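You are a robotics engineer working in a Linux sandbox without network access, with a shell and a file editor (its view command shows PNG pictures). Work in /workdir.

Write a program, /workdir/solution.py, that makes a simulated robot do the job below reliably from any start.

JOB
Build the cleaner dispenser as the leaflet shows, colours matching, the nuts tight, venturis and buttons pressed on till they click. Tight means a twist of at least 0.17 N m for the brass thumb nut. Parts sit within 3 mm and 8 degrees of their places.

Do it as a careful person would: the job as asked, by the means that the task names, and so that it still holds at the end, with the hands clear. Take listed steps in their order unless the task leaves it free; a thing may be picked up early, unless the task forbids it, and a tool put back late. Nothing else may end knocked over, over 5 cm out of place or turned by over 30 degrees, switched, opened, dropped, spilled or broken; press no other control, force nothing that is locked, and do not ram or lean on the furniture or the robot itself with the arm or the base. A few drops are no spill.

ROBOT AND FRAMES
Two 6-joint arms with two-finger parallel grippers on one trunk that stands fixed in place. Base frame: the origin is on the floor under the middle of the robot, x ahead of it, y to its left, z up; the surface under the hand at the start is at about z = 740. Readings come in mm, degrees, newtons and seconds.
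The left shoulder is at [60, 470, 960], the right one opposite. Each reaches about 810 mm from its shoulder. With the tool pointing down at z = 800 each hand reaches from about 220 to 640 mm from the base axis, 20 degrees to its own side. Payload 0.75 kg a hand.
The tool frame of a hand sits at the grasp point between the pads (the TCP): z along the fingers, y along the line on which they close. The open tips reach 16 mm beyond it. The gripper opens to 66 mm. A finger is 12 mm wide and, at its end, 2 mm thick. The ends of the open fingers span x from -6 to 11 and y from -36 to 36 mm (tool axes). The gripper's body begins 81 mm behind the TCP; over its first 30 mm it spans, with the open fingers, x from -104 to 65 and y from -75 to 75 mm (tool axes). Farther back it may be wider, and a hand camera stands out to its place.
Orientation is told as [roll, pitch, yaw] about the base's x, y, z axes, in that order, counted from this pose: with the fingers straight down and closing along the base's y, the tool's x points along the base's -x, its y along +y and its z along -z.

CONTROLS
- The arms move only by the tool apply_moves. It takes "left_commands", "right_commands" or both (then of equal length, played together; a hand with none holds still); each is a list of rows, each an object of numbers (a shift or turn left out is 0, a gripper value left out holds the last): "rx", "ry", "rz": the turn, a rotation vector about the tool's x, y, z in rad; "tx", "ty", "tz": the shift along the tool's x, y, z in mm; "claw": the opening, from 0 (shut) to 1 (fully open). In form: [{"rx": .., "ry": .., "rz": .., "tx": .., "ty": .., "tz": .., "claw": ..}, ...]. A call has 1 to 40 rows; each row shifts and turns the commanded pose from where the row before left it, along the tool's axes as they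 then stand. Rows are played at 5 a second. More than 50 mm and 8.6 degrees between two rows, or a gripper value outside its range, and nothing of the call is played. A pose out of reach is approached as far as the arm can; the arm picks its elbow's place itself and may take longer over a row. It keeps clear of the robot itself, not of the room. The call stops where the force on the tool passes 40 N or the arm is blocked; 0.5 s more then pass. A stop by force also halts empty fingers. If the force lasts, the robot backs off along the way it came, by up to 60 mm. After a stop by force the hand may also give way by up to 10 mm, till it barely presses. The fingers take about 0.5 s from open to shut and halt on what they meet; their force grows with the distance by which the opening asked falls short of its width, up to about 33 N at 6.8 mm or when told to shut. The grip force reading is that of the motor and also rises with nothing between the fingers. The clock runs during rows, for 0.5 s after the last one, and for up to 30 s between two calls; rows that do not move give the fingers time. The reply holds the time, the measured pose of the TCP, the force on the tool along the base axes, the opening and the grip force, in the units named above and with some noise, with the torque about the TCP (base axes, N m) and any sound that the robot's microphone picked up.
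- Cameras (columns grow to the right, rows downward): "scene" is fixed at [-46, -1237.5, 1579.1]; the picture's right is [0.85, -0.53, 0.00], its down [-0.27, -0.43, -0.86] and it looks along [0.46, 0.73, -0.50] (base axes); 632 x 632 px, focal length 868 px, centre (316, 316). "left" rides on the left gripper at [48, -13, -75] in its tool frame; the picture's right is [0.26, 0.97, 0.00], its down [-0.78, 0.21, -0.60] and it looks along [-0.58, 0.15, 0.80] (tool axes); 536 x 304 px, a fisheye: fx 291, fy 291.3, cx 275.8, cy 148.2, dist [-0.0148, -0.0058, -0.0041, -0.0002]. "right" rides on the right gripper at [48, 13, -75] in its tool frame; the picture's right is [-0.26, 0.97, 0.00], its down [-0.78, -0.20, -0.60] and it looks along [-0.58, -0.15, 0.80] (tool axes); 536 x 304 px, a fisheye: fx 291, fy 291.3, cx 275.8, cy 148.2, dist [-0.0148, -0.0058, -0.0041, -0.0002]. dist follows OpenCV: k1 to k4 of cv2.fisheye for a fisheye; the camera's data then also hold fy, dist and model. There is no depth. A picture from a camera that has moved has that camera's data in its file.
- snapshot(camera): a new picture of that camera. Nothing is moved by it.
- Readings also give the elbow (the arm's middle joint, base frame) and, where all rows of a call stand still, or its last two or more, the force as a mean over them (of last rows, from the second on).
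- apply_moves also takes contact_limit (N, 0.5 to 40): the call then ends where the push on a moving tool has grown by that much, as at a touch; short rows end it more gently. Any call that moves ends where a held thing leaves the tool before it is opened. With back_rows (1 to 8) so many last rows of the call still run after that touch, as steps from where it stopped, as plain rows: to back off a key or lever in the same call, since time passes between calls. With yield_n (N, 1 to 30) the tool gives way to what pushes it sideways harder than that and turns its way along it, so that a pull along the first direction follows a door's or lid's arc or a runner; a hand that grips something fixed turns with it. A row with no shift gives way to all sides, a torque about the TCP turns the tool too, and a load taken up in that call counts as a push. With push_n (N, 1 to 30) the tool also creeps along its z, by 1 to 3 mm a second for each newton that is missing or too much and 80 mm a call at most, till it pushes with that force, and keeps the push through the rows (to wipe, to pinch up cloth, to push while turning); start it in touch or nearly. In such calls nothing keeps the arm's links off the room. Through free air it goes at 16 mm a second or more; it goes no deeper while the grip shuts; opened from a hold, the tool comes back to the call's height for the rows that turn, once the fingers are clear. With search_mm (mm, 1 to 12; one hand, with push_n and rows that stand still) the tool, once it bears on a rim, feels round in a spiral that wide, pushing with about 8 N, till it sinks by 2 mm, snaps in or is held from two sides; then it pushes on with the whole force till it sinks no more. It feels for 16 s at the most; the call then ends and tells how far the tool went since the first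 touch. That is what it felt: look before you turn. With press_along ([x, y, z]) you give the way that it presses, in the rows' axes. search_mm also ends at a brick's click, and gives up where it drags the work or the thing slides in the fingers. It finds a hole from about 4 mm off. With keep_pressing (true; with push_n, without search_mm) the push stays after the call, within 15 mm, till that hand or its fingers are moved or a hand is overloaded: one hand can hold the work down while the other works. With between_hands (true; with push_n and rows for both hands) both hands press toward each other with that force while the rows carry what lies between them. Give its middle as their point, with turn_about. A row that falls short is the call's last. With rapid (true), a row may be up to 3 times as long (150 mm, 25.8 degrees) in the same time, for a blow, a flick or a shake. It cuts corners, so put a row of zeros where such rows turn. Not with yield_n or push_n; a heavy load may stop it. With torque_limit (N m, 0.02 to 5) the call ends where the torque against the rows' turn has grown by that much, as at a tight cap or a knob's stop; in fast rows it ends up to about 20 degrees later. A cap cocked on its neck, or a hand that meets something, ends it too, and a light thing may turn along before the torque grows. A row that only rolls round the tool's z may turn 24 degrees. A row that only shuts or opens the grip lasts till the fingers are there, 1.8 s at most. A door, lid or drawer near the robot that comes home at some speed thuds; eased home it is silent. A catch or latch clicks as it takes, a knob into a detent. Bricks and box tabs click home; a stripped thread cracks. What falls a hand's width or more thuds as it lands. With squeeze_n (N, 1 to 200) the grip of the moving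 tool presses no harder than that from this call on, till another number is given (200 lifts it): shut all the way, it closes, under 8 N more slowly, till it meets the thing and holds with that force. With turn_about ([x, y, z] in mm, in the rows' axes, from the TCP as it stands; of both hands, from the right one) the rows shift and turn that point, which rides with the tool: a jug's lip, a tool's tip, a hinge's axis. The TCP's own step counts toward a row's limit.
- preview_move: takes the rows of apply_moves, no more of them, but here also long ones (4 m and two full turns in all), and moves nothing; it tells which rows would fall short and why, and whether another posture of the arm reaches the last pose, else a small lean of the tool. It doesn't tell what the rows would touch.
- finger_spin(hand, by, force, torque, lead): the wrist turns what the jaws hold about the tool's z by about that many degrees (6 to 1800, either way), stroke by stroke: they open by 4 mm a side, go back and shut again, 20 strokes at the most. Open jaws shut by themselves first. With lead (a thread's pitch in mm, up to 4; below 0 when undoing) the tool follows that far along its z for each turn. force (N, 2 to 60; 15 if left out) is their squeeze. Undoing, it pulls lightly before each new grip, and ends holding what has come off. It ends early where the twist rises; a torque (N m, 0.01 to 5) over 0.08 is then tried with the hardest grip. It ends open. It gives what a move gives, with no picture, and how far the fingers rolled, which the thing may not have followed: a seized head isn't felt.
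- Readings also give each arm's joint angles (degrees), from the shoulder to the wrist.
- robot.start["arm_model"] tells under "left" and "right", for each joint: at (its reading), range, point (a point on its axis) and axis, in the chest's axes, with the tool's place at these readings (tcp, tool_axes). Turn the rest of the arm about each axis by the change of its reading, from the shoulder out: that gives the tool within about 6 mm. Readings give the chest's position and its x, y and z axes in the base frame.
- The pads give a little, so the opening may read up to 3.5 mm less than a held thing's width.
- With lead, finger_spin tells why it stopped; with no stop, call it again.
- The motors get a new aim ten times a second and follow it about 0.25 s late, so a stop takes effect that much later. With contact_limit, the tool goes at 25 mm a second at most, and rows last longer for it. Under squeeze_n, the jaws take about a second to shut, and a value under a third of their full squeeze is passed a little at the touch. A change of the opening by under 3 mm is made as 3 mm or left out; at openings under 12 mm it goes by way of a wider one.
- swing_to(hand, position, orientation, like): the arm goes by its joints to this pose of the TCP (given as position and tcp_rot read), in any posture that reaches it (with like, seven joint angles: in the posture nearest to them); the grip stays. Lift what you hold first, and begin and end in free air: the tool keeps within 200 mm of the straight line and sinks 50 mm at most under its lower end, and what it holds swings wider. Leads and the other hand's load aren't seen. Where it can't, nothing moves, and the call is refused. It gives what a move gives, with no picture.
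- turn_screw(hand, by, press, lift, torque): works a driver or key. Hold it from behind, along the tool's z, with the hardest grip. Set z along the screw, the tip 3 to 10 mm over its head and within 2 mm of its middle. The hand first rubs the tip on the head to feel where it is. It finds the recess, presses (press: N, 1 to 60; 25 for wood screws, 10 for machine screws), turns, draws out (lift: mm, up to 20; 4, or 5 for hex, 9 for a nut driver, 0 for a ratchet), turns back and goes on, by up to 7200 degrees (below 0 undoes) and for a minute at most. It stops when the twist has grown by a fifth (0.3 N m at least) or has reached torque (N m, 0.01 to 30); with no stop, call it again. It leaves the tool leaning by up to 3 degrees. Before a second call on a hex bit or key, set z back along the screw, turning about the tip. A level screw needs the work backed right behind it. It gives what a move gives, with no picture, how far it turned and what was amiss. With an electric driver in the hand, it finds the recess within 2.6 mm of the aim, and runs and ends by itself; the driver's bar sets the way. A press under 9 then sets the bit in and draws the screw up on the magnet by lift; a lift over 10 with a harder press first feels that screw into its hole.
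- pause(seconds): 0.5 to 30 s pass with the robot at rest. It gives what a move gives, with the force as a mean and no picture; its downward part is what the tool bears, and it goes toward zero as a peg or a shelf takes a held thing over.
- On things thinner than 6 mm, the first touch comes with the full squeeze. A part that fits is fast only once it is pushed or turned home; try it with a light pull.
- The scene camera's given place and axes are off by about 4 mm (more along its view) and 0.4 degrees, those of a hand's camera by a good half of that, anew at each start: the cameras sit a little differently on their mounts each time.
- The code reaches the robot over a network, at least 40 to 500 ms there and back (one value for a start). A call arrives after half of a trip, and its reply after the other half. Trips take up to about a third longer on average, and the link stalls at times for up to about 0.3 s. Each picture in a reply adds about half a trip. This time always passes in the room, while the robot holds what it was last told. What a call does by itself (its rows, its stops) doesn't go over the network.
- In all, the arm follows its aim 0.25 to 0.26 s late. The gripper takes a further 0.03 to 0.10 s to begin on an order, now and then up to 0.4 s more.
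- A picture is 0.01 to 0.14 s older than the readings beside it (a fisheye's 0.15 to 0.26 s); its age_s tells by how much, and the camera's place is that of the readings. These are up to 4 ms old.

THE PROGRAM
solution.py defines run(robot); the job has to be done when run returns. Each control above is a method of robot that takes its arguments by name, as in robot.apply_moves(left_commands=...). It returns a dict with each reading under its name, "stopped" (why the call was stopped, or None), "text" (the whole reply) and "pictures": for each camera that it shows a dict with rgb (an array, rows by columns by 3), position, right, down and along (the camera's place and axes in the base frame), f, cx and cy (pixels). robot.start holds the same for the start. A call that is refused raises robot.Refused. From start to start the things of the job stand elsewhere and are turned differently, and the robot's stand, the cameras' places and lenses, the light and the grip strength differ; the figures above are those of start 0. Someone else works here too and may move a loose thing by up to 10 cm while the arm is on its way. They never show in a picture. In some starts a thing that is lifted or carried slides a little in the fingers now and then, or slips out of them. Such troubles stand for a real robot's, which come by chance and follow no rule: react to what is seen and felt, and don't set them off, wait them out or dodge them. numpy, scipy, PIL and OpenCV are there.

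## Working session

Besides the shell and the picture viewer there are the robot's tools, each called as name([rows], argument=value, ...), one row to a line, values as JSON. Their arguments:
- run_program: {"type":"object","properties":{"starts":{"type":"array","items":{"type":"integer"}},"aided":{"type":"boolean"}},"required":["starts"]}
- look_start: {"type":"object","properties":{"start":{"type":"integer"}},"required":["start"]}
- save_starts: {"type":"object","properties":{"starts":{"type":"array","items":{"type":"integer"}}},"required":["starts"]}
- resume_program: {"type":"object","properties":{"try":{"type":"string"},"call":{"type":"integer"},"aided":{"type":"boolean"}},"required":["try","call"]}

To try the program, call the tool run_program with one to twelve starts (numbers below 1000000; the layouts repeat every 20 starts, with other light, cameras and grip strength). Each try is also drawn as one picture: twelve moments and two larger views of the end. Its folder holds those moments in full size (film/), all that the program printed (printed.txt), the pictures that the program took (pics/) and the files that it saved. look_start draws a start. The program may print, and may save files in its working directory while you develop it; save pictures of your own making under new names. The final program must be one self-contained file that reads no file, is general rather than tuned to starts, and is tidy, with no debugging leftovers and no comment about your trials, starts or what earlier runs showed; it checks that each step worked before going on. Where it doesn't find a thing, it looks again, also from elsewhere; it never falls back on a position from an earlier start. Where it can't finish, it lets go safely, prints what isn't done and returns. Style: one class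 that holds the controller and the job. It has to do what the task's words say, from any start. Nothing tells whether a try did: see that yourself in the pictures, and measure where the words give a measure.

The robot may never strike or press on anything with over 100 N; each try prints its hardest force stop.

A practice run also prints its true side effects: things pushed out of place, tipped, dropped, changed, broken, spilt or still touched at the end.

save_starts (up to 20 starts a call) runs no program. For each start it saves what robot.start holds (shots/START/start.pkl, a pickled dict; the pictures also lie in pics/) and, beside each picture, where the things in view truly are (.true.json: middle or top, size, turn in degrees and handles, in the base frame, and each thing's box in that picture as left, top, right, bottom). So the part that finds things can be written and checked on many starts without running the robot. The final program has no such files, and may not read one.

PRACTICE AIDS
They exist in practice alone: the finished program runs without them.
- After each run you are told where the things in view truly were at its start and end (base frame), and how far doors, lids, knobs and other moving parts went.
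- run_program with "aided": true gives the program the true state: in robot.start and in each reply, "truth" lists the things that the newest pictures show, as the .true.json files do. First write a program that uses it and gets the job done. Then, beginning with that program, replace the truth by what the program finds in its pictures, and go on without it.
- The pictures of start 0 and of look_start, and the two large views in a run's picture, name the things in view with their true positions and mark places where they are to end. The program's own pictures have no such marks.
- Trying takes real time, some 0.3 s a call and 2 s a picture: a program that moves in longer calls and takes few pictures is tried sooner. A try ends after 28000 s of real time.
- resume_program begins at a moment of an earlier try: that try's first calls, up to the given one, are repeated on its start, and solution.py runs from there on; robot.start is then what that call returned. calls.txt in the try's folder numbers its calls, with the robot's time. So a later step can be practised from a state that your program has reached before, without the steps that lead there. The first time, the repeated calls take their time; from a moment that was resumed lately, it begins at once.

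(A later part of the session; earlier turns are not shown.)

```bash
cd /workdir; cat src/b_parts.py src/d_grasp.py src/e_core.py
```

```text
# ---------------------------------------------------------------- the parts, in mm, standing on z = 0

COLOURS = {
    "table": (112, 134, 148), "steel": (142, 134, 120), "wall": (95, 90, 85), "stud": (190, 185, 175),
    "grey": (66, 64, 62), "hole": (20, 20, 20), "black": (50, 47, 45), "white": (200, 192, 180),
    "brass": (160, 112, 35), "red": (172, 48, 38), "blue": (48, 82, 150), "green": (52, 120, 60),
    "yellow": (205, 155, 30), "purple": (105, 48, 135), "orange": (200, 85, 28), "wire": (150, 148, 142),
    "port": (95, 88, 80), "knurl": (70, 58, 30), "bore": (62, 48, 20)}
HUES = {"red": -29, "orange": 0, "yellow": 21, "green": 112, "blue": -175, "purple": -111}
COLOURS.update({"dark " + name: np.multiply(COLOURS[name], 0.35) for name in HUES})
# Each channel's place along the chassis, its colour and that of its metering tip.
CHANNELS = [(-68.0, "red", "yellow"), (0.0, "blue", "purple"), (68.0, "green", "orange")]
STUDS = (-110.0, 110.0)
VALVE_ROW, LABEL_ROW, VENTURI_ROW = 47.0, -69.9, -8.9
PLATE_TOP, VALVE_TOP = 9.0, 41.0


def block(colour, x, y, z, drawn=True):
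    return np.mean([x, y, z], 1), np.ptp([x, y, z], axis=1) / 2, (0, 0, 0), colour, drawn


def rod(colour, radius, span, at=(0, 0), axis=2, drawn=True):
    return (np.insert(np.array(at, float), axis, np.mean(span)), np.insert([radius * 1.0] * 2, axis, np.ptp(span) / 2),
            np.arange(3) != axis, colour, drawn)


def spot(colour, radius, z, at=(0, 0), layer=1):
    return rod(colour, radius, (z, z + 0.02 * layer), at)


def paint_of(colour):
    """The group of colours that a picture tells apart."""
    hue = colour.split()[-1]
    return "yellow" if hue in ("brass", "knurl", "bore") else hue if hue in HUES else "plain"


def skin_of(centre, half, across, gap):
    """Points on the surface of a piece, about a gap apart."""
    lines = [np.linspace(-1, 1, int(2 * size / gap) + 2) for size in half]
    if not across.any():
        points = np.array(list(product(*lines)))
        return centre + half * points[np.abs(points).max(1) == 1]
    axis = int(np.argmin(across))
    ring = np.linspace(0, 2 * np.pi, max(12, int(6 * half[axis - 1] / gap)), endpoint=False)
    levels = [(1, level) for level in lines[axis]] + [(0.5, -1), (0.5, 1)]
    circle = np.c_[np.cos(ring), np.sin(ring)]
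    return centre + half * np.vstack([np.insert(size * circle, axis, level, 1) for size, level in levels])


def make_solid(pieces):
    """A shape made of blocks and rods, with what is needed to draw it and to keep clear of it."""
    centre, half, across, names, drawn = (np.array(column) for column in zip(*pieces))
    low, high = (centre - half).min(0), (centre + half).max(0)
    across = across.astype(bool)
    shapes = list(zip(centre, half, across))
    skins = [skin_of(*shape, 8 if shape[1][:2].min() > 50 else 4) for shape in shapes if shape[1].min() > 0.2]
    return SimpleNamespace(
        centre=centre, half=half, across=across, round=across.any(1), radius=(half * across).max(1),
        colour=np.array([COLOURS[name] for name in names], float), drawn=drawn, glints="wire" in names,
        low=low, high=high, middle=(low + high) / 2, extent=np.linalg.norm(high - low) / 2, skin=np.vstack(skins),
        hulls=[(paint_of(name), skin_of(*shape, 45)) for name, shape in zip(names, shapes)])


def chassis_pieces():
    pieces = [block("steel", (-135, 135), (-83, 87), (6, PLATE_TOP), False),
              block("wall", (-135, 135), (84.5, 87), (PLATE_TOP, 30), False),
              rod("grey", 7.9, (-135.5, 110), (VALVE_ROW, 19), 0), rod("brass", 11, (-151, -135.5), (VALVE_ROW, 19), 0)]
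    for x, colour, _ in CHANNELS:
        at = (x, VALVE_ROW)
        pieces += [rod("grey", 19, (PLATE_TOP, VALVE_TOP), at), spot(colour, 18.5, VALVE_TOP, at),
                   spot("grey", 14.6, VALVE_TOP, at, 2), spot("hole", 12.5, VALVE_TOP, at, 3),
                   block(colour, (x - 28.65, x + 28.65), (LABEL_ROW - 9, LABEL_ROW + 9), (PLATE_TOP, PLATE_TOP + 0.05))]
        for (y, gap), side in product(((11.2, 7.6), (-28.7, 6.7)), (-1, 1)):
            pieces.append(block("black", (x + side * gap, x + side * (gap + 3)), (y - 3.25, y + 3.25), (PLATE_TOP, 24)))
    for x in STUDS:
        at = (x, VALVE_ROW)
        pieces += [rod("grey", 8.7, (PLATE_TOP, VALVE_TOP), at), rod("stud", 2.95, (VALVE_TOP, 60), at)]
    return pieces


@lru_cache(maxsize=None)
def solid_of(kind, colour, state="loose"):
    """The model of a part; some look different when seated or tumbled."""
    pieces = {
        "chassis": chassis_pieces(),
        "venturi": [block(colour, (-9.9, 9.9), (-15.8, 15.8), (0.7, 20)),
                    rod(colour, 8.45, (20, 32)), spot("port", 4.3, 32),
                    rod(colour, 6.95, (15.8, 33.5), (0, 10.5), 1), rod(colour, 5.8, (-47, -15.8), (0, 10.5), 1)],
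        "tip": [rod(colour, 3.9, (0, 12)), rod(colour, 7.5, (12.2, 22)), rod(colour, 3.9, (22, 31))],
        "piston": [rod(colour, 12, (0.5, 18.5)), rod(colour, 4.8, (18.5, 59.3))],
        "seated piston": [spot(colour, 11.5, 21.1), rod(colour, 4.8, (21.1, 59.3))],
        "cover": [block(colour, (-125.8, 125.8), (-25.9, 25.9), (0, 14.5)),
                  *(spot("hole", 5.5, 14.5, (x, 0)) for x, _, _ in CHANNELS),
                  *(spot("hole", 3.45, 14.5, (x, 0)) for x in STUDS)],
        "nut": [rod("knurl", 6.5, (0, 4), drawn=False), rod("knurl", 11.9, (4, 13.6), drawn=False),
                spot(colour, 12, 13.6), spot("bore", 3.5, 13.6, layer=2)],
        "tumbled nut": [rod(colour, 6.3, (0, 4)), rod(colour, 11.7, (4, 13.6)),
                        spot("bore", 3.3, -0.02), spot("bore", 3.3, 13.6)],
        "spring": [rod(colour, 8.2, (0, 21.5))],
        "button": [rod(colour, 15, (0.5, 8)), rod(colour, 15.35, (8, 16.6)), spot("dark " + colour, 5, 0.48)],
        "rack": [block(colour, (-60, 60), (-18, 18), (0, 15))]}
    return make_solid(pieces.get(f"{state} {kind}", pieces[kind]))


def lying(degrees, height):
    return pose(turn([0, np.radians(degrees), 0]), height * UP)


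def make_things(first_slot):
    """All that the job needs, not yet found. A thing's slot is its place among the estimated unknowns."""
    valves = [colour for _, colour, _ in CHANNELS]
    stock = {"chassis": ["steel"], "rack": ["black"], "cover": ["black"], "venturi": ["white"] * 3, "piston": valves,
             "tip": [tip for _, _, tip in CHANNELS], "nut": ["brass"] * 2, "spring": ["wire"] * 3, "button": valves}
    parts = [(kind, colour) for kind, colours in stock.items() for colour in colours]
    return [SimpleNamespace(kind=kind, colour=colour, solid=solid_of(kind, colour), slot=first_slot + 6 * number,
                            holder=None, frame=None, last=None, seated=False, fitted=False)
            for number, (kind, colour) in enumerate(parts)]


ROUND_KINDS = ("tip", "piston", "nut", "spring", "button")
TUMBLED = {
    "venturi": [lying(90, 10), lying(-90, 10)], "tip": [lying(90, 7.5)], "piston": [lying(90, 12), lying(100, 15.1)],
    "spring": [lying(90, 8.2)], "button": [lying(90, 15.3), lying(180, 17.5)], "nut": [lying(90, 12), lying(180, 14)]}
# The tilts from which a part's pose is sought where it may lie any way.
PERCHES = {"venturi": (-90, -45, 0, 45, 90), "tip": (0, 45, 90), "piston": (0, 35, 65, 90, 115),
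           "button": (0, 45, 90, 135, 180), "nut": (0, 45, 90, 135, 180)}
PERCH_TRIES = 90


def underside(thing, frame):
    return carry(frame, thing.solid.skin)[:, 2].min()


def is_perched(thing, frame):
    """Whether a thing rests on something higher than the table."""
    return underside(thing, frame) > TABLE + 5


def jolted(thing, frame, eye, dice):
    """A pose turned a little by chance, and shifted along the line of sight."""
    middle = carry(frame, thing.solid.middle)
    moved = middle + dice.normal(0, 9) * unit(middle - eye) + dice.normal(0, 2, 3)
    return pose(turn(dice.normal(0, 0.3, 3)), moved) @ shift(*-middle) @ frame


def resting_spread(thing, frame):
    """How unsure the pose of a thing is that has just been found, or let go."""
    if is_perched(thing, frame):
        return [6, 6, 10, 14, 14, 10]
    if is_upright(frame):
        return [3, 3, 1.5 if thing.kind == "tip" else 0.15, 0.1, 0.1, 0.1 if thing.kind in ROUND_KINDS else 5]
    return [3, 3, 0.5, 1, 1, 8]


# A finger's outline in the tool's frame, counted from its pad.
FINGER_CONTOUR = [(16.92, 19.7, -25), (8.64, 0.37, 17.6), (-1.35, 0, 16.55), (-21.53, 5.54, -40)]
KNUCKLE = [(20, -39), (26, -42), (29.5, -48), (29, -54), (21, -60), (19, -80), (0, -80)]
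FINGER_HULLS = [FINGER_CONTOUR + [(-25, 7, -60), (19.6, 26, -40), (19.6, 5, -39), (10, 12, -70)],
                [(x, y, z) for y in (5, 25) for x, z in KNUCKLE]]

# How high each part sits on the chassis, and how high it is when it first meets what takes it.
SEATS = {"venturi": (8, 23.5), "tip": (29, 40), "piston": (20, 41), "cover": (31.3, 70), "nut": (46, 63),
         "spring": (46.3, 79.5), "button": (68, 79.5)}
ENTRY_SHIFTS = {"venturi": (0, -1.1), "nut": (0.6, -0.2)}
TRIAL_SHIFTS = [(0, 0), (0, 0), (0, -1.2), (0, 1.2), (1.3, 0), (-1.3, 0)]
PRESSING_FORCES = (10, 17, 23, 28, 32, 42)
LEFT_HAND_KINDS = ("venturi", "tip", "rack", "piston")
# Where both arms reach the chassis from above.
BUILD_PLACE = standing(286, -12, -90)
DRAGGING_FORCES = (2.0, 3.5, 5.0, 7.0, 9.0)
HOOKING_REACH, RAKING_FORCE = 668.0, 5.0
THREAD_LENGTH = 7.4
NUT_WIDTH, POST_WIDTH = 24.0, 17.4
LONG_STROKE, SLOW_STROKE = 162.0, 27.0
# Twists, in N m.
SNUG, TIGHT, WRIST_FRICTION = 0.17, (0.26, 0.2), 0.11
# The leaflet: each step's part, its colour and its place along the chassis.
STEPS = [*(("venturi", "white", x) for x, _, _ in CHANNELS),
         *(("tip", colour, x) for x, _, colour in CHANNELS),
         *(("piston", colour, x) for x, colour, _ in CHANNELS),
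         ("cover", "black", 0.0),
         *(("nut", "brass", x) for x in STUDS),
         *(("spring", "wire", x) for x, _, _ in CHANNELS),
         *(("button", colour, x) for x, colour, _ in CHANNELS)]


# ---------------------------------------------------------------- grasps

PAD = np.array([3.6, 0.0, 12.0])
ANY_WAY = range(0, 360, 15)
# Where the fingers close on a part: axis, lowest height of the tips, width, azimuths, whether the faces are flat,
# and whether the part can be fitted from that grip.
GRIPS = {
    "chassis": [*(((x, VALVE_ROW), 28.5, POST_WIDTH, ANY_WAY, False, True) for x in STUDS),
                ((0, VALVE_ROW), 28.5, 38, ANY_WAY, False, True)],
    "venturi": [((0, 0), 6, 20, (90, 270), True, True), ((0, 0), 21.5, 17, ANY_WAY, False, False)],
    "tip": [((0, 0), 13.3, 15, ANY_WAY, False, True)], "piston": [((0, 0), 36, 9.6, ANY_WAY, False, True)],
    "cover": [((0, 0), 2.5, 52, (0, 180), True, True)], "nut": [((0, 0), 4, NUT_WIDTH, ANY_WAY, False, True)],
    "spring": [((0, 0), 8, 16.4, ANY_WAY, False, True)], "button": [((0, 0), 6, 30.7, ANY_WAY, False, True)]}
# Where they close across a part that has tumbled: height on its axis, and width.
CROSS_GRIPS = {"venturi": (28.5, 17), "tip": (17, 15), "piston": (10, 24), "nut": (8.8, NUT_WIDTH),
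               "spring": (11, 16.4), "button": (9, 30.7)}
MOST_TILT = {"venturi": 12, "nut": 16, "spring": 24, "button": 24}
# Where the fingertips press on a part: height, opening and azimuths.
PRESS_POINTS = {"venturi": (20, 21.5, (0, 180)), "button": (17.5, 10, ANY_WAY)}
FINGERTIP, FINGER_HEEL = np.array([[3.6, 0.0, 17.2], [8.6, 0.0, 17.6]])


def overhang(axes):
    """How far the fingertips reach below the pads' middle."""
    return -((FINGER_CONTOUR[1:3] - PAD) @ axes[2]).min()


def upright_grasps(kind):
    for (at, low, width, azimuths, flat, fits), tilt in product(GRIPS[kind], range(0, 61, 4)):
        for azimuth in azimuths:
            axes = leaning(azimuth, tilt)
            point = np.r_[at, low + overhang(axes)]
            yield SimpleNamespace(frame=pose(axes, point - axes @ PAD), point=point, width=width, flat=flat, tilt=tilt,
                                  fits=fits, cost=3 * (not fits))


def tumbled_grasps(thing, frame):
    """Grasps across a tumbled part and, if it lies on its side, grasps by its ends."""
    height, width = CROSS_GRIPS[thing.kind]
    along, on_side = heading(frame[:3, 2]), abs(frame[2, 2]) < 0.7
    floor = underside(thing, frame) if is_perched(thing, frame) else TABLE
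    grips = [(height, width, False, along + np.arange(0, 360, 180 if on_side else 30))]
    if on_side:
        grips.append((thing.solid.middle[2], thing.solid.high[2] - thing.solid.low[2], True, (along + 90, along + 270)))
    for height, width, flat, azimuths in grips:
        for azimuth, lean in product(azimuths, range(-44, 53, 4)):
            axes, point = leaning(azimuth, lean), carry(frame, height * UP)
            point[2] = max(point[2], floor + 2 + overhang(axes))
            tool = inverse(frame) @ pose(axes, point - axes @ PAD)
            tilt = 90 if flat else round(heading(-tool[2, [2, 0]]))
            yield SimpleNamespace(frame=tool, point=height * UP, width=width, flat=flat, tilt=tilt,
                                  fits=False, cost=5 * flat)


def grasps_of(thing, frame):
    """Every pose of the tool on a part, in the part's frame, that is worth trying."""
    return upright_grasps(thing.kind) if is_upright(frame) else tumbled_grasps(thing, frame)


def room_for(width):
    return min(width + 13, FULL_OPENING)


def hand_gap(points, opening):
    """How near points in the tool's frame come to the hand."""
    x, y, depth = points[:, 0], np.abs(points[:, 1]) - opening / 2, 17.3 - points[:, 2]
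    finger = np.max([-depth, -y, 0.92 * (y - 2.5 - 0.43 * depth), y - 27, 0.94 * (-x - 1.5 - 0.357 * depth),
                     x - 8.8 - 0.2 * depth - 8 * (depth > 55), np.abs(x) - 30], 0)
    boxes = np.maximum(HAND_BOXES[:, :1] - points, points - HAND_BOXES[:, 1:]).max(2)
    return min(finger.min(), boxes.min())


def obstacle(solid, frame):
    """A solid's surface points, its middle and its size."""
    return carry(frame, solid.skin), carry(frame, solid.middle), solid.extent


def box_gap(points, solid):
    """How far points in a solid's frame lie outside the box around it."""
    return np.linalg.norm(np.maximum(np.maximum(solid.low - points, points - solid.high), 0), axis=-1).min()


def lowest_point(tool, opening):
    tips = [finger_points(FINGER_CONTOUR, side, opening) for side in (-1, 1)]
    return carry(tool, np.vstack(tips + [HAND_CORNERS]))[:, 2].min()


def strain(arm, tool):
    """How awkward a pose is for an arm; infinite if it is out of reach."""
    twisted = abs(wrap(heading(tool[:3, 1]) - 90 - bearing(arm, wrist_of(tool))))
    tilt = angle_between(tool[:3, 2], -UP)
    if not within_reach(arm, tool) or twisted > 130 or tilt > 62:
        return np.inf
    return (tilt / 15) ** 2 + (twisted / 50) ** 2 + max(0.0, stretch(arm, tool) - REACH + 14) / 10


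def hover_over(tool):
    return shift(0, 0, 16) @ tool @ shift(0, 0, -26)


def alike(thing, frame):
    """The poses in which a thing looks as it does in this one."""
    turns = ANY_WAY if thing.kind in ROUND_KINDS else (0, 180) if thing.kind == "cover" else (0,)
    return [frame @ pose(about_z(degrees), [0, 0, 0]) for degrees in turns]


def levelled(frame, height=TABLE):
    return standing(*frame[:2, 3], heading(frame[:3, 0]), height)


def resting(solid, axes, point, over):
    """The pose of a solid, turned like this, that touches the table with one of its points over a spot."""
    return pose(axes, np.r_[over[:2] - (axes @ point)[:2], TABLE - (solid.skin @ axes[2]).min()])


def partway(start, goal, share):
    """The pose of a thing that slides over the table, after a share of its way."""
    yaw = heading(start[:3, 0])
    return standing(*start[:2, 3] + share * (goal - start)[:2, 3], yaw + share * wrap(heading(goal[:3, 0]) - yaw))


def slide_between(start, goal):
    """How far a thing has to slide, its turn counted in."""
    return distance_between(goal, start, [1, 1, 0, 0, 0, 70])


def swept(points, start, goal):
    """Where the points of a thing pass as it slides to a goal."""
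    return np.vstack([carry(partway(start, goal, share), points) for share in np.linspace(0, 1, 16)])


def for_fitting(most_tilt):
    return lambda arm, grasp: grasp.fits and grasp.tilt <= most_tilt


def on_own_post(arm, grasp):
    """Whether the hand stays over its own half of the chassis."""
    return (arm.side * carry(grasp.frame, HAND_CORNERS)[:, 0] < -25).all()


def on_valve(arm, grasp):
    return grasp.width > POST_WIDTH
class Assembler:
    """Drives both arms, keeps track of the parts and builds the dispenser."""

    def __init__(self, robot):
        self.robot = robot
        self.arms = [make_arm(robot.start, hand, 24 * k) for k, hand in enumerate(("left", "right"))]
        self.left, self.right = self.arms
        self.things = make_things(2 * len(ARM_DOUBT))
        self.chassis, self.rack, self.cover = self.things[:3]
        self.doubt = np.diag(np.r_[ARM_DOUBT, ARM_DOUBT, np.zeros(6 * len(self.things))] ** 2)
        self.heard = ""
        self.upset = False
        self.take_readings(robot.start)

    # ------------------------------------------------------------ moving

    def call(self, control, **arguments):
        try:
            reply = getattr(self.robot, control)(**arguments)
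        except self.robot.Refused as refusal:
            raise RuntimeError(f"{control} was refused: {refusal}") from refusal
        self.heard += reply["text"]
        self.take_readings(reply)
        return reply

    def take_readings(self, reply):
        for arm in self.arms:
            if arm.hand + "_position" in reply:
                near = np.radians(reply[arm.hand + "_joint angles"])[JOINTS]
                self.note_angles(arm, solve_angles(arm, read_pose(reply, arm.hand), near))
                arm.opening, arm.torque = reply[arm.hand + "_gripper_width"], reply[arm.hand + "_torque"]

    def note_angles(self, arm, angles):
        """What was learnt about the arm's play holds less, the farther the arm has gone since."""
        kept = np.exp(-max(0.0, np.linalg.norm((angles - arm.angles) * [1, 0.6, 0.4, 0.5, 0.5, 0.4]) - 0.002) / 0.5)
        play = np.arange(len(self.doubt))[arm.slot:][PLAY]
        self.doubt[play] *= kept
        self.doubt[:, play] *= kept
        self.doubt[play, play] += (1 - kept ** 2) * ARM_DOUBT[PLAY] ** 2
        arm.play, arm.angles = twist_pose(kept * pose_twist(arm.play)), angles

    def tool(self, arm):
        """Where the tool truly is."""
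        return arm.stand @ links(arm, arm.angles + arm.offsets)[0] @ arm.play

    def angles_for(self, arm, tool, near):
        goal = drawn_in(arm, inverse(arm.stand) @ tool @ inverse(arm.play))
        return solve_angles(arm, goal, near + arm.offsets) - arm.offsets

    def swing(self, arm, aim, wait=True):
        """Gives the joints an aim outright, which is more exact than rows are."""
        frame = links(arm, aim)[0]
        angles = Rotation.from_matrix(frame[:3, :3] @ FINGERS_DOWN).as_euler("xyz", degrees=True)
        try:
            stopped = self.call("swing_to", hand=arm.hand, position=frame[:3, 3].tolist(), orientation=angles.tolist(),
                                like=np.insert(np.degrees(aim), 2, 0).tolist())["stopped"]
        except RuntimeError:
            return self.play_aims(arm, [aim], rest=3)
        if wait:
            self.call("pause", seconds=0.5)
        arm.aim = arm.angles if stopped else aim
        return stopped

    def play_aims(self, arm, aims, rest=1, opening=None, **options):
        """Plays joint aims as rows. Tells why the call stopped, or None."""
        rows = rows_for(arm, aims, rest)
        if opening is not None:
            rows[0]["claw"] = float(np.clip(opening / FULL_OPENING, 0, 1))
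        for first in range(0, len(rows), 40):
            reply = self.call("apply_moves", **{arm.hand + "_commands": rows[first:first + 40]}, **options)
            if reply["stopped"] or "out of reach" in reply["text"]:
                arm.aim = arm.angles
                return reply["stopped"] or "out of reach"
        arm.aim = aims[-1] if aims else arm.aim
        return None

    def play_together(self, parts):
        """Plays joint aims for several arms at once."""
        rows = {arm.hand + "_commands": rows_for(arm, aims, 8) for arm, aims in parts}
        count = min(map(len, rows.values()))
        reply = self.call("apply_moves", **{name: own[:count] for name, own in rows.items()})
        stopped = reply["stopped"] or "out of reach" in reply["text"]
        for arm, aims in parts:
            arm.aim = arm.angles if stopped else aims[-1]
        return stopped

    def glide(self, arm, *waypoints, step=30.0, force=(0, 0, 0), **options):
        """Takes the tool through true poses, leading each joint by its sag, its friction and the force to exert."""
        corners, angles, aims = (self.tool(arm),) + waypoints, arm.angles, []
        paths = [between(start, end, step, 7.0) for start, end in zip(corners, corners[1:])]
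        paths[-1][-1:] = between(([corners[-2]] + paths[-1])[-2], corners[-1], step / 3, 2.5)
        for path in paths:
            steps = [angles]
            for tool in path:
                steps.append(self.angles_for(arm, tool, steps[-1]))
            for k, angles in enumerate(steps):
                sense = sense_of(steps[min(k + 2, len(path))] - steps[max(0, min(k - 1, len(path) - 3))])
                aims.append(aim_for(arm, angles, sense, force) if k else aim_for(arm, angles, 0.7 * sense))
        return self.play_aims(arm, aims, **options)

    def settle(self, arm, goal, learning=0.0):
        """Goes a short way to a true pose; in free air, the lag of the joints is learnt from what is missed."""
        before, angles = arm.angles, self.angles_for(arm, goal, arm.angles)
        stopped = self.swing(arm, aim_for(arm, angles, sense_of(angles - before)))
        if not stopped and np.abs(angles - arm.angles).max() < np.radians(4.5):
            slid = np.sign(arm.angles - before) * (np.abs(arm.angles - before) > LEAST_STEP)
            lead = arm.aim - aim_for(arm, arm.angles, slid)
            unexplained = learning * (lead - np.clip(lead, -arm.friction, arm.friction) * (slid == 0))
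            arm.lag = arm.lag + 0.9 * unexplained
            arm.friction = np.clip(arm.friction + 0.1 * unexplained * slid, 0.6 * FRICTION, 1.6 * FRICTION)
        return stopped

    def miss(self, arm, goal, at):
        return carry(goal, at) - carry(self.tool(arm), at)

    def lead_in(self, arm, goal, at):
        """The pose from which every joint slides to the goal."""
        angles = self.angles_for(arm, raised(arm, goal, 10, at), upright_angles(arm, goal))
        return arm.stand @ links(arm, angles + RUN_UP + arm.offsets)[0] @ arm.play

    def align(self, arm, goal, at, within):
        """Comes down to a pose again and again, till a point of the tool is where it should be."""
        for attempt in range(6):
            start = self.lead_in(arm, goal, at)
            if np.linalg.norm(self.miss(arm, start, at)) > 16:
                insist(self.glide(arm, start))
            else:
                angles = self.angles_for(arm, start, arm.angles)
                insist(self.swing(arm, aim_for(arm, angles, sense_of(angles - arm.angles)), wait=False))
            insist(self.settle(arm, goal, learning=0.5))
            miss = np.linalg.norm(self.miss(arm, goal, at) * [1, 1, 0.5])
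            if miss <= within * (1 + 0.15 * attempt):
                return
        require(miss < within + 3, "the hand's place is blocked or out of reach")

    def relax(self, arm):
        """Takes all push off the tool."""
        self.swing(arm, aim_for(arm, arm.angles, 0))

    def set_fingers(self, arm, opening, **options):
        return self.play_aims(arm, [], rest=4, opening=opening, **options)
```

```bash
cd /workdir; cat src/k_nut.py src/l_build.py; cat my/whole.py my/dev.py my/clumsy2.py my/dv.py; ls runs/066_start402 | head -20
```

```text
    # ------------------------------------------------------------ tightening

    def around_nut(self, arm, nut, degrees, above=0.0):
        """The tool at a nut, rolled clockwise, so that only the wrist's joints move to keep the pads on the nut."""
        wrist = carry(self.place_of(nut), (WRIST + FINGERTIP[2] + 3.5 + above) * UP)
        axes = leaning(bearing(arm, wrist), 0) @ about_z(degrees) @ turn([0, -PAD[0] / (WRIST + PAD[2]), 0])
        return pose(axes, wrist + WRIST * axes[:, 2])

    def roll_aim(self, arm, nut, degrees, above=0.0):
        tool = self.around_nut(arm, nut, degrees, above)
        return aim_for(arm, self.angles_for(arm, tool, upright_angles(arm, tool)), 0)

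    def grip_nut(self, arm, nut, degrees):
        """Rolls the open fingers to an angle above a nut, looks how far it has got and grips it."""
        insist(self.swing(arm, self.roll_aim(arm, nut, degrees, 20)))
        self.loosen(self.chassis, [1, 1, 0, 0, 0, 0.4])
        self.loosen(nut, [0, 0, 1, 0, 0, 0])
        require(self.measure(self.look(arm), nut), "the nut is not to be seen on its stud")
        self.align(arm, self.around_nut(arm, nut, degrees), PAD, 1.6)
        self.relax(arm)
        self.set_fingers(arm, 0)
        require(abs(arm.opening - NUT_WIDTH) <= 2, "the fingers did not close on the nut")

    def turn_nut(self, arm, nut, sweep, limit):
        """One stroke of the wrist, so many degrees to either side. Tells whether the twist has reached a limit."""
        self.grip_nut(arm, nut, -sweep)
        aims = [self.roll_aim(arm, nut, degrees) for degrees in np.linspace(-sweep, sweep, 41)[1:]]
        stopped = self.play_aims(arm, aims, rest=0, torque_limit=limit)
        reached = "torque" in (stopped or "") or arm.torque[2] > limit + WRIST_FRICTION
        self.relax(arm)
        self.set_fingers(arm, room_for(NUT_WIDTH))
        self.glide(arm, shift(0, 0, 20) @ self.tool(arm), step=15)
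        require(reached or not stopped, stopped)
        return reached

    def tighten(self, nut):
        """Runs a nut down in long strokes, and pulls it tight in slow ones."""
        arm = min(self.arms, key=lambda arm: strain(arm, self.around_nut(arm, nut, 0)))
        self.take_turn(arm)
        self.approach(arm, self.around_nut(arm, nut, 0, 25), PAD, room_for(NUT_WIDTH))
        self.check_chassis(self.look(arm))
        for stroke in range(12):
            bears = self.turn_nut(arm, nut, LONG_STROKE, SNUG) or stroke > 7
            tight = bears and any(self.turn_nut(arm, nut, SLOW_STROKE, twist) for twist in TIGHT)
            if tight and nut.frame[2, 3] < SEATS["nut"][0] + 4:
                return
        raise RuntimeError("the nut does not get tight")

    # ------------------------------------------------------------ the job

    def build(self):
        steps = list(STEPS)
        try:
            self.persist(self.get_ready)
            self.persist(self.draw_chassis_near)
            for arm in self.arms:
                self.persist(self.calibrate, arm, CALIBRATION_VIEWS[1:3])
            while steps:
                self.persist(self.install, *steps[0])
                steps.pop(0)
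            print("The dispenser is built.")
        except Exception as failure:
            print(f"Stopped: {failure}. Not done:", ", ".join(f"{colour} {kind}" for kind, colour, _ in steps))
        for arm in self.arms:
            with suppress(Exception):
                self.persist(self.retire, arm)

    def retire(self, arm):
        """Puts down what a hand still holds and takes it off the work."""
        if arm.held:
            self.lay_down(arm)
        self.park(arm)
import sys; sys.path.insert(0,'/workdir/my')
from dev import *
def run(robot):
    J=begin(robot); J.verbose=2
    guarded(J,J.build)
"""dev harness: logging, checkpoints, truth comparison"""
from v import *
import traceback,copy
class Proxy:
    def __init__(s,robot,n=0): s._r=robot; s.n=n; s.start=robot.start; s.Refused=robot.Refused; s.truth={}; s.t=0
    def __getattr__(s,name):
        f=getattr(s._r,name)
        def g(**k):
            s.n+=1; r=f(**k); s.t=r.get('time',s.t)
            if name!='snapshot': s.last=r
            if r.get('truth'): s.truth=r['truth']
            return r
        return g
def r1(x): return np.round(np.asarray(x,float),1).tolist()
def ps(F): return r1(np.r_[F[:3,3],heading(F[:3,0]),angle_between(F[:3,2],UP)])
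class Dev(Assembler):
    pics=None; verbose=1
    def log(s,*a): print(f'[{s.robot.n} {s.robot.t:.0f}s]',*a,flush=True)
    def call(s,control,**k):
        r=super().call(control,**k)
        odd=[l for l in r['text'].split('\n') if any(w in l.lower() for w in('snap ','click','sound','thud','crack','stopped','left the','reach','heard','sank','roll','twist'))]
        if odd or r['stopped']: s.log(control,'|',r['stopped'],'|',' / '.join(odd)[:400])
        if control=='snapshot': s._p=r['pictures'][k['camera']]
        return r
    def look(s,arm):
        v=super().look(arm); v.rec=dict(s._p,cam=arm.hand,tag=str(s.robot.n),C=s.camera(arm),mount=arm.mount,opening=arm.opening,balance=v.balance,angles=arm.angles,fits=[],things=[(t.kind,t.colour,s.place_of(t)) for t in s.known()]); v.rec['png']=cv2.imencode('.png',np.asarray(v.rec.pop('rgb')))[1]; s.pics.append(v.rec); return v
    def measure(s,view,thing,*a):
        b=s.place_of(thing); bt=s.tool(view.arm); r=super().measure(view,thing,*a)
        if r: view.rec['C']=s.camera(view.arm)
        if s.verbose>1 and not(s._surveying and getattr(s,'_adopting',0)==0): 
            c=lambda T,F:carry(inverse(T)@F,thing.solid.middle)
            s.log('  see',len(s.pics)-1,thing.kind,thing.colour,None if r is None else (round(r.quality,2),round(r.support),round(r.surprise,1)),'d(tool)',r1(c(s.tool(view.arm),s.place_of(thing))-c(bt,b)))
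        return r
    _surveying=False
    def survey(s,*a):
        s._surveying=True
        try: super().survey(*a)
        finally: s._surveying=False; s.log('  surveyed to pic',len(s.pics),'missing',[t.kind+' '+t.colour for t in s.things if t.frame is None])
    def adopt(s,*a):
        s._adopting=1
        try: super().adopt(*a)
        finally: s._adopting=0
    def pick(s,arm,thing,grasp):
        s.log('pick',arm.hand,thing.kind,thing.colour,ps(s.place_of(thing)),'tilt',grasp.tilt,'w',grasp.width,'cost',round(grasp.cost,1)); super().pick(arm,thing,grasp); s.log('  held',arm.opening,'pt',r1(carry(thing.frame,grasp.point)))
    def drag_chassis(s,g,goal):
        s.log('drag',[round(angle_between(x[:3,2],-UP)) for _,x in g],ps(s.chassis.frame),'->',ps(goal)); super().drag_chassis(g,goal); s.log('  dragged',ps(s.chassis.frame))
    def play_together(s,aims):
        r=super().play_together(aims); s.log('    pulled',[(r1(carry(s.tool(a),PAD)),a.opening,s.robot.last[a.hand+'_contact_force']) for a in s.arms]); return r
    def rake(s,arm,t,pull,*a): s.log('rake',t.kind,ps(t.frame),r1(pull)); super().rake(arm,t,pull,*a)
    def lift_off(s,arm): s.verbose>2 and s.log('    lift from',r1(carry(s.tool(arm),FINGERTIP)),s.robot.last[arm.hand+'_contact_force']); super().lift_off(arm)
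    def find_chassis(s,arm): super().find_chassis(arm); s.log('  found',ps(s.chassis.frame))
    def set_down(s,arm,place): s.log('set_down',ps(place)); t=arm.held; super().set_down(arm,place); s.log('  lies',t.frame is not None and ps(t.frame))
    _seat=None
    def rel(s,t):
        o=s.off_seat(t,s._seat); q=s._seat[:3,:3]
        return r1(np.r_[q@o[:3,3],np.degrees(q@pose_twist(o)[3:])])
    def over_seat(s,arm,seat,h):
        if s._seat is None or abs(s._seat[2,3]-seat[2,3])>.1 or np.linalg.norm((s._seat-seat)[:2,3])>3 or np.abs(s._seat-seat)[:3,:3].max()>.01: s._seat=seat
        return super().over_seat(arm,seat,h)
    def settle(s,arm,goal,learning=0.0):
        a0=arm.angles; want=s.angles_for(arm,goal,a0); r=super().settle(arm,goal,learning); d=lambda x:np.degrees(x).round(2)
        if s.verbose>2: print('      trav',d(want-a0),'miss',d(arm.angles-want),'lag',d(arm.lag))
        if s.verbose>1: s.log('    settle miss',r1(-s.miss(arm,goal,PAD)),*(('rel',s.rel(arm.held)) if arm.held and s._seat is not None else ()))
        return r
    def swing(s,arm,aim,**k):
        r=super().swing(arm,aim,**k)
        if s._twisting: s._tz+=(arm.torque[2],)
        if s._pressing: s.log('    press',r1(s.tool(arm)[:3,3]-s._p0),s.robot.last[arm.hand+'_contact_force'])
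        return r
    _pressing=False
    def press_home(s,arm):
        s._pressing=True; s._p0=s.tool(arm)[:3,3]
        try: return super().press_home(arm)
        finally: s._pressing=False
    def leave_seated(s,arm,seat):
        t=arm.held; s._seat=seat; s.log('  leaving',s.rel(t))
        try: super().leave_seated(arm,seat)
        finally: s.log('  left',t.kind,t.colour,t.frame is not None and s.rel(t)); s._seat=None
    def play_aims(s,arm,aims,**k):
        r=super().play_aims(arm,aims,**k)
        if 'torque_limit' in k: s.log('    turned to',r1(np.degrees(arm.angles[5])),'lim',k['torque_limit'],'Tz',arm.torque[2],'open',arm.opening,'in tool',r1(carry(inverse(s.tool(arm))@s.place_of(s._nut),9*UP)),s.robot.last[arm.hand+'_contact_force'])
        return r
    _twisting=False; _tz=()
    def grip_nut(s,arm,nut,deg):
        s._nut=nut; super().grip_nut(arm,nut,deg); s._tz=(); s.log('    nut',r1(nut.frame[:3,3]),'chassis',ps(s.chassis.frame),'in tool',r1(carry(inverse(s.tool(arm))@s.place_of(nut),9*UP)))
    def persist(s,step,*a):
        name=step.__name__+''.join('_'+str(getattr(x,'hand',x)) for x in a if not isinstance(x,list))
        s.log('STEP',name); r=super().persist(step,*a); s.save(name); return r
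    def seek(s,t):
        if t.frame is None: s.log('seek',t.kind,t.colour,t.last is not None and r1(t.last))
        super().seek(t)
    def lose(s,t):
        if t.frame is not None: s.log('  lose',t.kind,t.colour,ps(s.place_of(t)),'pic',len(s.pics)-1)
        super().lose(t)
    def feel_in(s,arm):
        b=s.rel(arm.held); super().feel_in(arm); s.log('    feel_in',b,'->',s.rel(arm.held))
    def recover(s):
        if sys.exc_info()[0] not in (None,RuntimeError): traceback.print_exc(file=sys.stdout)
        s.log('RECOVER',[(a.hand,a.opening,a.held and a.held.kind) for a in s.arms],'pic',len(s.pics)); super().recover()
    def save(s,name):
        st={k:v for k,v in vars(s).items() if k not in('robot','pics','_p','_nut')}
        pickle.dump((s.robot.n,st),open(f'ck_{name}.pkl','wb')); s.log('CK',name,'pic',len(s.pics))
    def truth(s,*kinds):
        for t in s.robot.truth if isinstance(s.robot.truth,list) else []:
            if any(k in t['name'] for k in kinds): print('     T',t['name'],t['centre'],t.get('foot_top_z'),t.get('yaw'),t.get('tilt'))
def begin(robot,ck=None,cls=Dev):
    if ck is None: J=cls(Proxy(robot))
    else:
        n,st=pickle.load(open(rundir(ck[0])+f'/ck_{ck[1]}.pkl','rb')); J=cls.__new__(cls); J.__dict__.update(st); J.robot=Proxy(robot,n)
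        for a in J.arms: a.__dict__.setdefault('casts',[getattr(a,'balance',0)])
        for t in J.things: t.solid=solid_of(t.kind,t.colour,'seated' if t.fitted or getattr(t,'seated',0) else 'loose'); t.__dict__.setdefault('last',None); t.__dict__.setdefault('seated',t.fitted)
    J.pics=[]; return J
def guarded(J,f):
    t0=time.time(); out=sys.stdout; sys.stdout=open('log.txt','w')
    try: f()
    except Exception: traceback.print_exc(file=sys.stdout)
    J.log('real',round(time.time()-t0),'cpu',round(time.process_time()),'MB',__import__('resource').getrusage(0).ru_maxrss//1024)
    sys.stdout.close(); sys.stdout=out; L=open('log.txt').read().split('\n'); print(sum(l.startswith('setback') for l in L),'setbacks;',*[l[:90] for l in L if l.startswith(('Stopped','The disp','Traceback'))])
    pickle.dump(dict(pics=J.pics,start=J.robot.start),open('dev.pkl','wb'))
import sys; sys.path.insert(0,'/workdir/my')
from drops import *
class Percher(Clumsy):
    def offer(s,arm,seat):
        key=(arm.held.kind,round(seat[0,3]/10))
        if key not in s._done:
            s._done+=(key,)
            if s.rng.random()<.17 and key[0]!='cover': s._drop=s.rng.uniform(.5,.95)
        return Dev.offer(s,arm,seat)
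    def spot_perched(s,view,t):
        super().spot_perched(view,t); s.log('PERCHED?',t.kind,t.colour,t.frame is not None and ps(t.frame),'pic',len(s.pics)-1)
        if t.frame is not None:
            c=carry(t.frame,t.solid.middle); w=min(s.robot.truth or [dict(centre=[0,0,0],name='-')],key=lambda w:np.linalg.norm(c-w['centre'])); s.log('   mid',r1(c),'truth',w['name'],w['centre'],w.get('tilt'))
    def confirm(s,arm,t):
        b=t.frame is not None; super().confirm(arm,t)
        if b: s.log('CONFIRM',t.frame is not None and ps(t.frame))
def run(robot):
    J=begin(robot,cls=Percher); J.verbose=2; J.rng=np.random.default_rng(int(robot.start['left_position'][0]*10+robot.start['right_position'][2]*1000))
    guarded(J,J.build)
# dv.py RUN.START cols scale idx... : dev pictures by index
import sys,pickle,cv2,numpy as np
from view import sheet,rundir
D=pickle.load(open(rundir(sys.argv[1])+'/dev.pkl','rb'))['pics']
ix=[int(a) for a in sys.argv[4:] if a!='crop']
ims=[cv2.imdecode(D[i]['png'],1) for i in ix]
if 'crop' in sys.argv: ims=[i[50:250,170:380] for i in ims]
sheet(ims,int(sys.argv[2]),float(sys.argv[3]),labels=[str(i) for i in ix])
calls.txt
ck_calibrate_left.pkl
ck_calibrate_right.pkl
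ck_draw_chassis_near.pkl
ck_get_ready.pkl
ck_install_venturi_white_-68.0.pkl
ck_install_venturi_white_0.0.pkl
ck_retire_left.pkl
ck_retire_right.pkl
dev.pkl
film
film.png
log.txt
pics
printed.txt
solution.py
```

```bash
cd /workdir; grep -v "settle miss" runs/066_start402/log.txt | sed -n '/install_venturi_white_68/,$p' | cut -c1-200 | head -120; cat my/drops.py
```

```text
[230 395s] STEP install_venturi_white_68.0
[230 395s] make_handy venturi [299.5, 145.9, 750.2, 131.4, 90.8]
[230 395s] pick left venturi white [299.5, 145.9, 750.2, 131.4, 90.8] tilt 90 w 31.32000000000001 cost 11.0
[234 410s]   see 43 venturi white (0.61, 92, 1.7) d(tool) [0.4, -0.5, -0.5]
[238 416s]   held 31.3 pt [3.2, 0.0, 12.2]
[238 416s] set_down [371.7, 241.4, 750.3, -108.6, 90.8]
[242 424s]   see 44 venturi white (0.6, 126, 2.4) d(tool) [-0.0, 0.1, -0.2]
[249 433s]   lose venturi white [372.7, 241.5, 740.0, -122.8, 0.0] pic 44
[249 433s]   lies False
[249 433s] seek venturi white [372.7, 241.5, 740.0]
[251 436s]   see 45 chassis steel (0.83, 9, 1.6) d(tool) [-0.2, 0.6, 0.7]
[251 436s]   see 45 venturi white (0.72, 91, 0.3) d(tool) [0.6, -1.1, -0.3]
[251 436s] FOUND venturi white [373.1, 241.2, 750.0, 33.5, 89.6] pic 45 truth ('venturi', [369.0, 224.0, 750.0], 90)
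[251 436s]   lose venturi white [373.1, 241.2, 750.0, 33.5, 89.6] pic 45
[253 440s]   see 46 chassis steel (0.84, 9, 0.1) d(tool) [0.0, -0.0, -0.1]
[253 440s]   see 46 venturi white (0.75, 93, 0.2) d(tool) [0.5, -0.9, -0.2]
[253 440s] FOUND venturi white [373.1, 241.0, 750.0, 31.8, 89.7] pic 46 truth ('venturi', [369.0, 224.0, 750.0], 90)
[253 440s] make_handy venturi [373.1, 241.0, 750.0, 31.8, 89.7]
[253 440s] pick left venturi white [373.1, 241.0, 750.0, 31.8, 89.7] tilt -50 w 17 cost 26.5
[257 448s]   see 47 venturi white (0.63, 116, 3.6) d(tool) [-1.1, 0.8, 1.4]
[261 454s]   held 15.8 pt [4.0, 0.0, 12.1]
[261 454s] set_down [356.5, 224.1, 741.0, 45.5, 9.7]
[265 461s]   see 48 venturi white (0.61, 52, 0.1) d(tool) [-6.5, 0.4, 3.1]
[272 471s]   lose venturi white [356.5, 223.8, 740.0, 45.4, 0.0] pic 48
[272 471s]   lies False
[272 471s] seek venturi white [356.5, 223.8, 740.0]
[274 476s]   see 49 chassis steel (0.85, 23, 0.5) d(tool) [-0.4, 0.3, 0.3]
[274 476s]   see 49 venturi white (0.77, 110, 0.2) d(tool) [0.3, -0.7, 0.0]
[274 476s] FOUND venturi white [356.7, 223.7, 740.0, 47.5, 0.0] pic 49 truth ('venturi', [365.0, 218.0, 756.0], 0)
[274 476s]   lose venturi white [356.7, 223.7, 740.0, 47.5, 0.0] pic 49
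[276 480s]   see 50 chassis steel (0.83, 22, 0.5) d(tool) [0.1, 0.0, 0.2]
[276 480s]   see 50 venturi white (0.78, 115, 0.2) d(tool) [0.4, -0.8, -0.1]
[276 480s] FOUND venturi white [357.3, 223.8, 740.0, 47.6, 0.0] pic 50 truth ('venturi', [365.0, 218.0, 756.0], 0)
[276 480s] make_handy venturi [357.3, 223.8, 740.0, 47.6, 0.0]
[276 480s] pick left venturi white [357.3, 223.8, 740.0, 47.6, 0.0] tilt 0 w 17 cost 10.3
[280 488s]   see 51 venturi white (0.81, 135, 0.8) d(tool) [0.5, 0.6, 0.3]
[284 494s]   held 15.4 pt [4.7, 0.0, 11.4]
[284 494s] set_down [371.8, 225.0, 739.3, -90.0, 0.0]
[288 502s]   see 52 venturi white (0.58, 103, 0.1) d(tool) [-0.2, 0.2, -0.3]
[296 511s]   see 53 venturi white (0.72, 120, 0.2) d(tool) [0.2, -0.2, 0.0]
[296 511s]   lies [372.5, 224.0, 740.0, -90.6, 0.0]
[296 511s] pick left venturi white [372.5, 224.0, 740.0, -90.6, 0.0] tilt 4 w 20 cost 3.5
[300 520s]   see 54 venturi white (0.76, 123, 0.1) d(tool) [0.3, -0.1, -0.2]
[304 525s]   held 18.8 pt [2.9, 0.0, 12.1]
[305 529s] DROP venturi white 13/21 [285.3, -55.2, 852.4]
setback: the held thing left the tool
[306 531s] RECOVER [('left', 0.0, 'venturi'), ('right', 65.6, None)] pic 55
[307 532s]   lose venturi white [284.8, -59.0, 828.2, -89.7, 4.8] pic 54
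[307 532s] seek venturi white [284.8, -59.0, 828.2]
[310 542s]   see 55 chassis steel (0.68, 455, 1.0) d(tool) [-0.2, 0.2, -0.1]
[310 542s]   see 55 venturi white (0.7, 35, 0.3) d(tool) [-2.6, 0.6, 2.1]
[310 542s] PERCHED? venturi white [282.5, 56.9, 748.0, 112.7, 3.2] pic 55
[310 542s]    mid [287.8, 59.1, 764.7] truth venturi [276.0, 55.0, 764.0] 0
[312 552s]   see 56 chassis steel (0.65, 299, 0.6) d(tool) [-0.2, -0.1, -0.2]
[312 552s]   see 56 venturi white (0.46, 22, 1.7) d(tool) [0.6, -0.2, 0.1]
[314 556s]   see 57 chassis steel (0.71, 524, 0.5) d(tool) [-0.1, 0.2, -0.1]
[314 556s]   see 57 venturi white None d(tool) [4.3, -9.6, -0.8]
[314 556s]   lose venturi white [284.0, 47.8, 747.6, 116.1, 9.2] pic 57
[314 556s] CONFIRM False
[316 561s]   see 58 chassis steel (0.74, 397, 0.9) d(tool) [0.3, -0.5, 0.0]
[316 561s]   see 58 venturi white None d(tool) [0.0, 0.0, 0.0]
[316 561s] PERCHED? venturi white False pic 58
[318 572s]   see 59 chassis steel (0.78, 311, 0.2) d(tool) [0.2, -0.1, -0.0]
[318 572s]   see 59 venturi white (0.7, 28, 0.1) d(tool) [3.4, -1.3, -3.9]
[318 572s] PERCHED? venturi white [290.5, -6.0, 791.6, 169.6, 65.2] pic 59
[318 572s]    mid [290.8, 11.5, 794.5] truth dispenser chassis [293.0, -6.0, 771.0] 0
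[320 581s]   see 60 chassis steel (0.69, 381, 0.5) d(tool) [-0.3, 0.2, -0.1]
[320 581s]   see 60 venturi white None d(tool) [0.0, 0.0, 0.0]
[320 581s]   lose venturi white [290.4, -6.0, 791.6, 169.6, 65.2] pic 60
[320 581s] CONFIRM False
[356 648s]   surveyed to pic 79 missing ['venturi white']
[393 714s]   surveyed to pic 97 missing ['venturi white']
[395 718s]   see 97 chassis steel (0.73, 588, 0.7) d(tool) [-0.2, -0.1, -0.3]
[395 718s] PERCHED? venturi white False pic 97
[397 723s]   see 98 chassis steel (0.68, 433, 1.2) d(tool) [0.2, -0.1, 0.1]
[397 723s] PERCHED? venturi white False pic 98
[400 733s]   see 99 chassis steel (0.7, 545, 0.5) d(tool) [-0.1, -0.1, -0.2]
[400 733s] PERCHED? venturi white False pic 99
[402 736s]   see 100 chassis steel (0.75, 460, 1.1) d(tool) [0.1, -0.3, 0.1]
[402 736s]   see 100 venturi white None d(tool) [0.0, 0.0, 0.0]
[402 736s] PERCHED? venturi white False pic 100
[405 755s]   see 101 chassis steel (0.71, 395, 0.7) d(tool) [-0.1, -0.1, -0.4]
[405 755s]   see 101 venturi white (0.78, 62, 0.1) d(tool) [-1.1, 0.1, 1.1]
[405 755s] PERCHED? venturi white [280.6, 55.4, 748.4, 88.2, 0.2] pic 101
[405 755s]    mid [287.4, 55.2, 764.8] truth venturi [276.0, 55.0, 764.0] 0
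[407 766s]   see 102 chassis steel (0.7, 323, 0.4) d(tool) [0.1, -0.2, 0.2]
[407 766s]   see 102 venturi white (0.77, 55, 0.3) d(tool) [-0.1, -0.1, 0.2]
[409 771s]   see 103 chassis steel (0.71, 468, 0.6) d(tool) [-0.0, -0.0, -0.3]
[409 771s]   see 103 venturi white (0.81, 51, 0.5) d(tool) [-0.1, 0.2, 0.1]
[409 771s] CONFIRM [281.1, 55.2, 748.1, 88.5, 0.6]
[409 771s] pick left venturi white [281.1, 55.2, 748.1, 88.5, 0.6] tilt 8 w 20 cost 8.8
[413 778s]   see 104 venturi white (0.45, 26, 0.2) d(tool) [-0.0, 0.8, 0.3]
[417 784s]   held 19.3 pt [3.9, 0.0, 12.2]
[418 793s] apply_moves | None | heard: pop
[421 795s]   see 105 venturi white (0.62, 88, 4.6) d(tool) [0.3, 0.4, -0.6]
[421 795s]   see 105 chassis steel (0.52, 267, 1.8) d(tool) [1.6, 2.9, -1.0]
[441 832s]     feel_in [-0.2, -1.3, 14.5, 0.6, -1.2, -0.3] -> [-0.6, -3.2, 13.8, -1.4, -4.1, -1.1]
[443 833s]   see 106 venturi white (0.51, 80, 2.0) d(tool) [0.2, 0.3, 5.2]
[443 833s]   see 106 chassis steel (0.54, 281, 5.3) d(tool) [-0.5, -0.1, -0.9]
[454 862s] apply_moves | None | left hand out of reach, approached as far as the arm can: row 3 (row 3: joint 2 at its end (1 is at the shoulder); short by 0.0 mm and 0.0 degrees)
[456 864s]     feel_in [0.5, -0.9, 11.5, 0.3, -1.5, -0.4] -> [-2.5, -1.9, 10.2, -0.8, -0.0, 3.0]
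[459 884s] apply_moves | None | left hand out of reach, approached as far as the arm can: row 3 (row 3: joint 2 at its end (1 is at the shoulder); short by 0.0 mm and 0.0 degrees)
[461 886s]     feel_in [-0.7, -1.8, 10.2, -0.1, -1.1, -0.3] -> [0.1, -2.3, 9.5, -0.3, -2.7, -2.5]
[464 904s] apply_moves | None | left hand out of reach, approached as far as the arm can: row 3 (row 3: joint 2 at its end (1 is at the shoulder); short by 0.0 mm and 0.0 degrees)
[466 906s]     feel_in [-0.5, -2.3, 9.4, -0.2, -1.1, -0.5] -> [-2.1, -1.0, 10.0, -0.8, 0.2, 4.2]
[469 926s] apply_moves | None | left hand out of reach, approached as far as the arm can: row 3 (row 3: joint 2 at its end (1 is at the shoulder); short by 0.0 mm and 0.0 degrees)
[471 928s]     feel_in [-0.5, -0.7, 10.1, 0.1, -1.1, -0.4] -> [-0.9, -1.4, 9.7, 0.2, -0.8, 0.5]
setback: the venturi does not go down
[471 928s] RECOVER [('left', 18.8, 'venturi'), ('right', 65.6, None)] pic 107
[473 931s] set_down [476.8, 120.0, 739.3, -90.0, 0.0]
[477 937s]   see 107 venturi white (0.42, 74, 6.2) d(tool) [0.2, -0.0, -0.4]
[485 947s]   see 108 venturi white (0.62, 85, 0.2) d(tool) [-7.6, 0.7, -1.0]
[485 947s]   lies [484.2, 122.1, 740.0, -75.3, 0.0]
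[485 947s] pick left venturi white [484.2, 122.1, 740.0, -75.3, 0.0] tilt 4 w 20 cost 3.7
[489 953s]   see 109 venturi white (0.62, 100, 0.4) d(tool) [-0.0, -0.1, 0.1]
[493 958s]   held 19.0 pt [2.9, 0.0, 11.8]
[497 965s]   see 110 venturi white (0.55, 73, 1.6) d(tool) [0.5, -0.0, -0.7]
[497 965s]   see 110 chassis steel (0.57, 293, 2.0) d(tool) [0.4, 0.4, -0.5]
[514 999s]     feel_in [-0.0, -0.4, 14.5, 0.7, -1.3, -0.3] -> [-0.8, -2.0, 13.7, 1.1, -2.2, -0.3]
[516 1000s]   see 111 venturi white (0.49, 76, 1.5) d(tool) [0.7, 0.8, 4.7]
"""dev: parts are let fall in mid-carry"""
from dev import *
class Dropper(Dev):
    _drop=None; rng=np.random.default_rng(0)
    def look(s,arm):
        v=super().look(arm); v.rec['truth']=s.robot.truth; v.rec['upset']=s.upset; return v
    def play_aims(s,arm,aims,rest=1,opening=None,**k):
        if s._drop is None or not arm.held or len(aims)<8: return super().play_aims(arm,aims,rest=rest,opening=opening,**k)
        n=int(3+s._drop*(len(aims)-4)); s._drop=None
        rows=rows_for(arm,aims[:n+2],0); rows[max(0,len(rows)-3)]['claw']=1.0
        s.call('apply_moves',**{arm.hand+'_commands':rows[:40]}); arm.aim=aims[:n+2][-1]
        s.log('DROP',arm.held.kind,arm.held.colour,f'{n}/{len(aims)}',r1(s.tool(arm)[:3,3]))
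        Assembler.play_aims(s,arm,[],rest=4,opening=0)
        return 'the held thing left the tool'
class Clumsy(Dropper):
    chance=.3; _done=()
    def offer(s,arm,seat):
        key=(arm.held.kind,round(seat[0,3]/10))
        if key not in s._done:
            s._done+=(key,)
            if s.rng.random()<s.chance and key[0]!='cover': s._drop=s.rng.uniform(0,.6)
        return super().offer(arm,seat)
    def adopt(s,view,kind,paint,frame):
        b=s.known(); super().adopt(view,kind,paint,frame)
        for t in s.known():
            if s.upset and not any(t is o for o in b):
                c=carry(t.frame,t.solid.middle); w=min(s.robot.truth or [dict(centre=[0,0,0],name='-')],key=lambda w:np.linalg.norm(c-w['centre']))
                s.log('FOUND',t.kind,t.colour,ps(t.frame),'pic',len(s.pics)-1,'truth',(w['name'],w['centre'],w.get('tilt')) if np.linalg.norm(c-w['centre'])<20 else None)
    def make_handy(s,t,*a): s.log('make_handy',t.kind,ps(s.place_of(t))); super().make_handy(t,*a)
```

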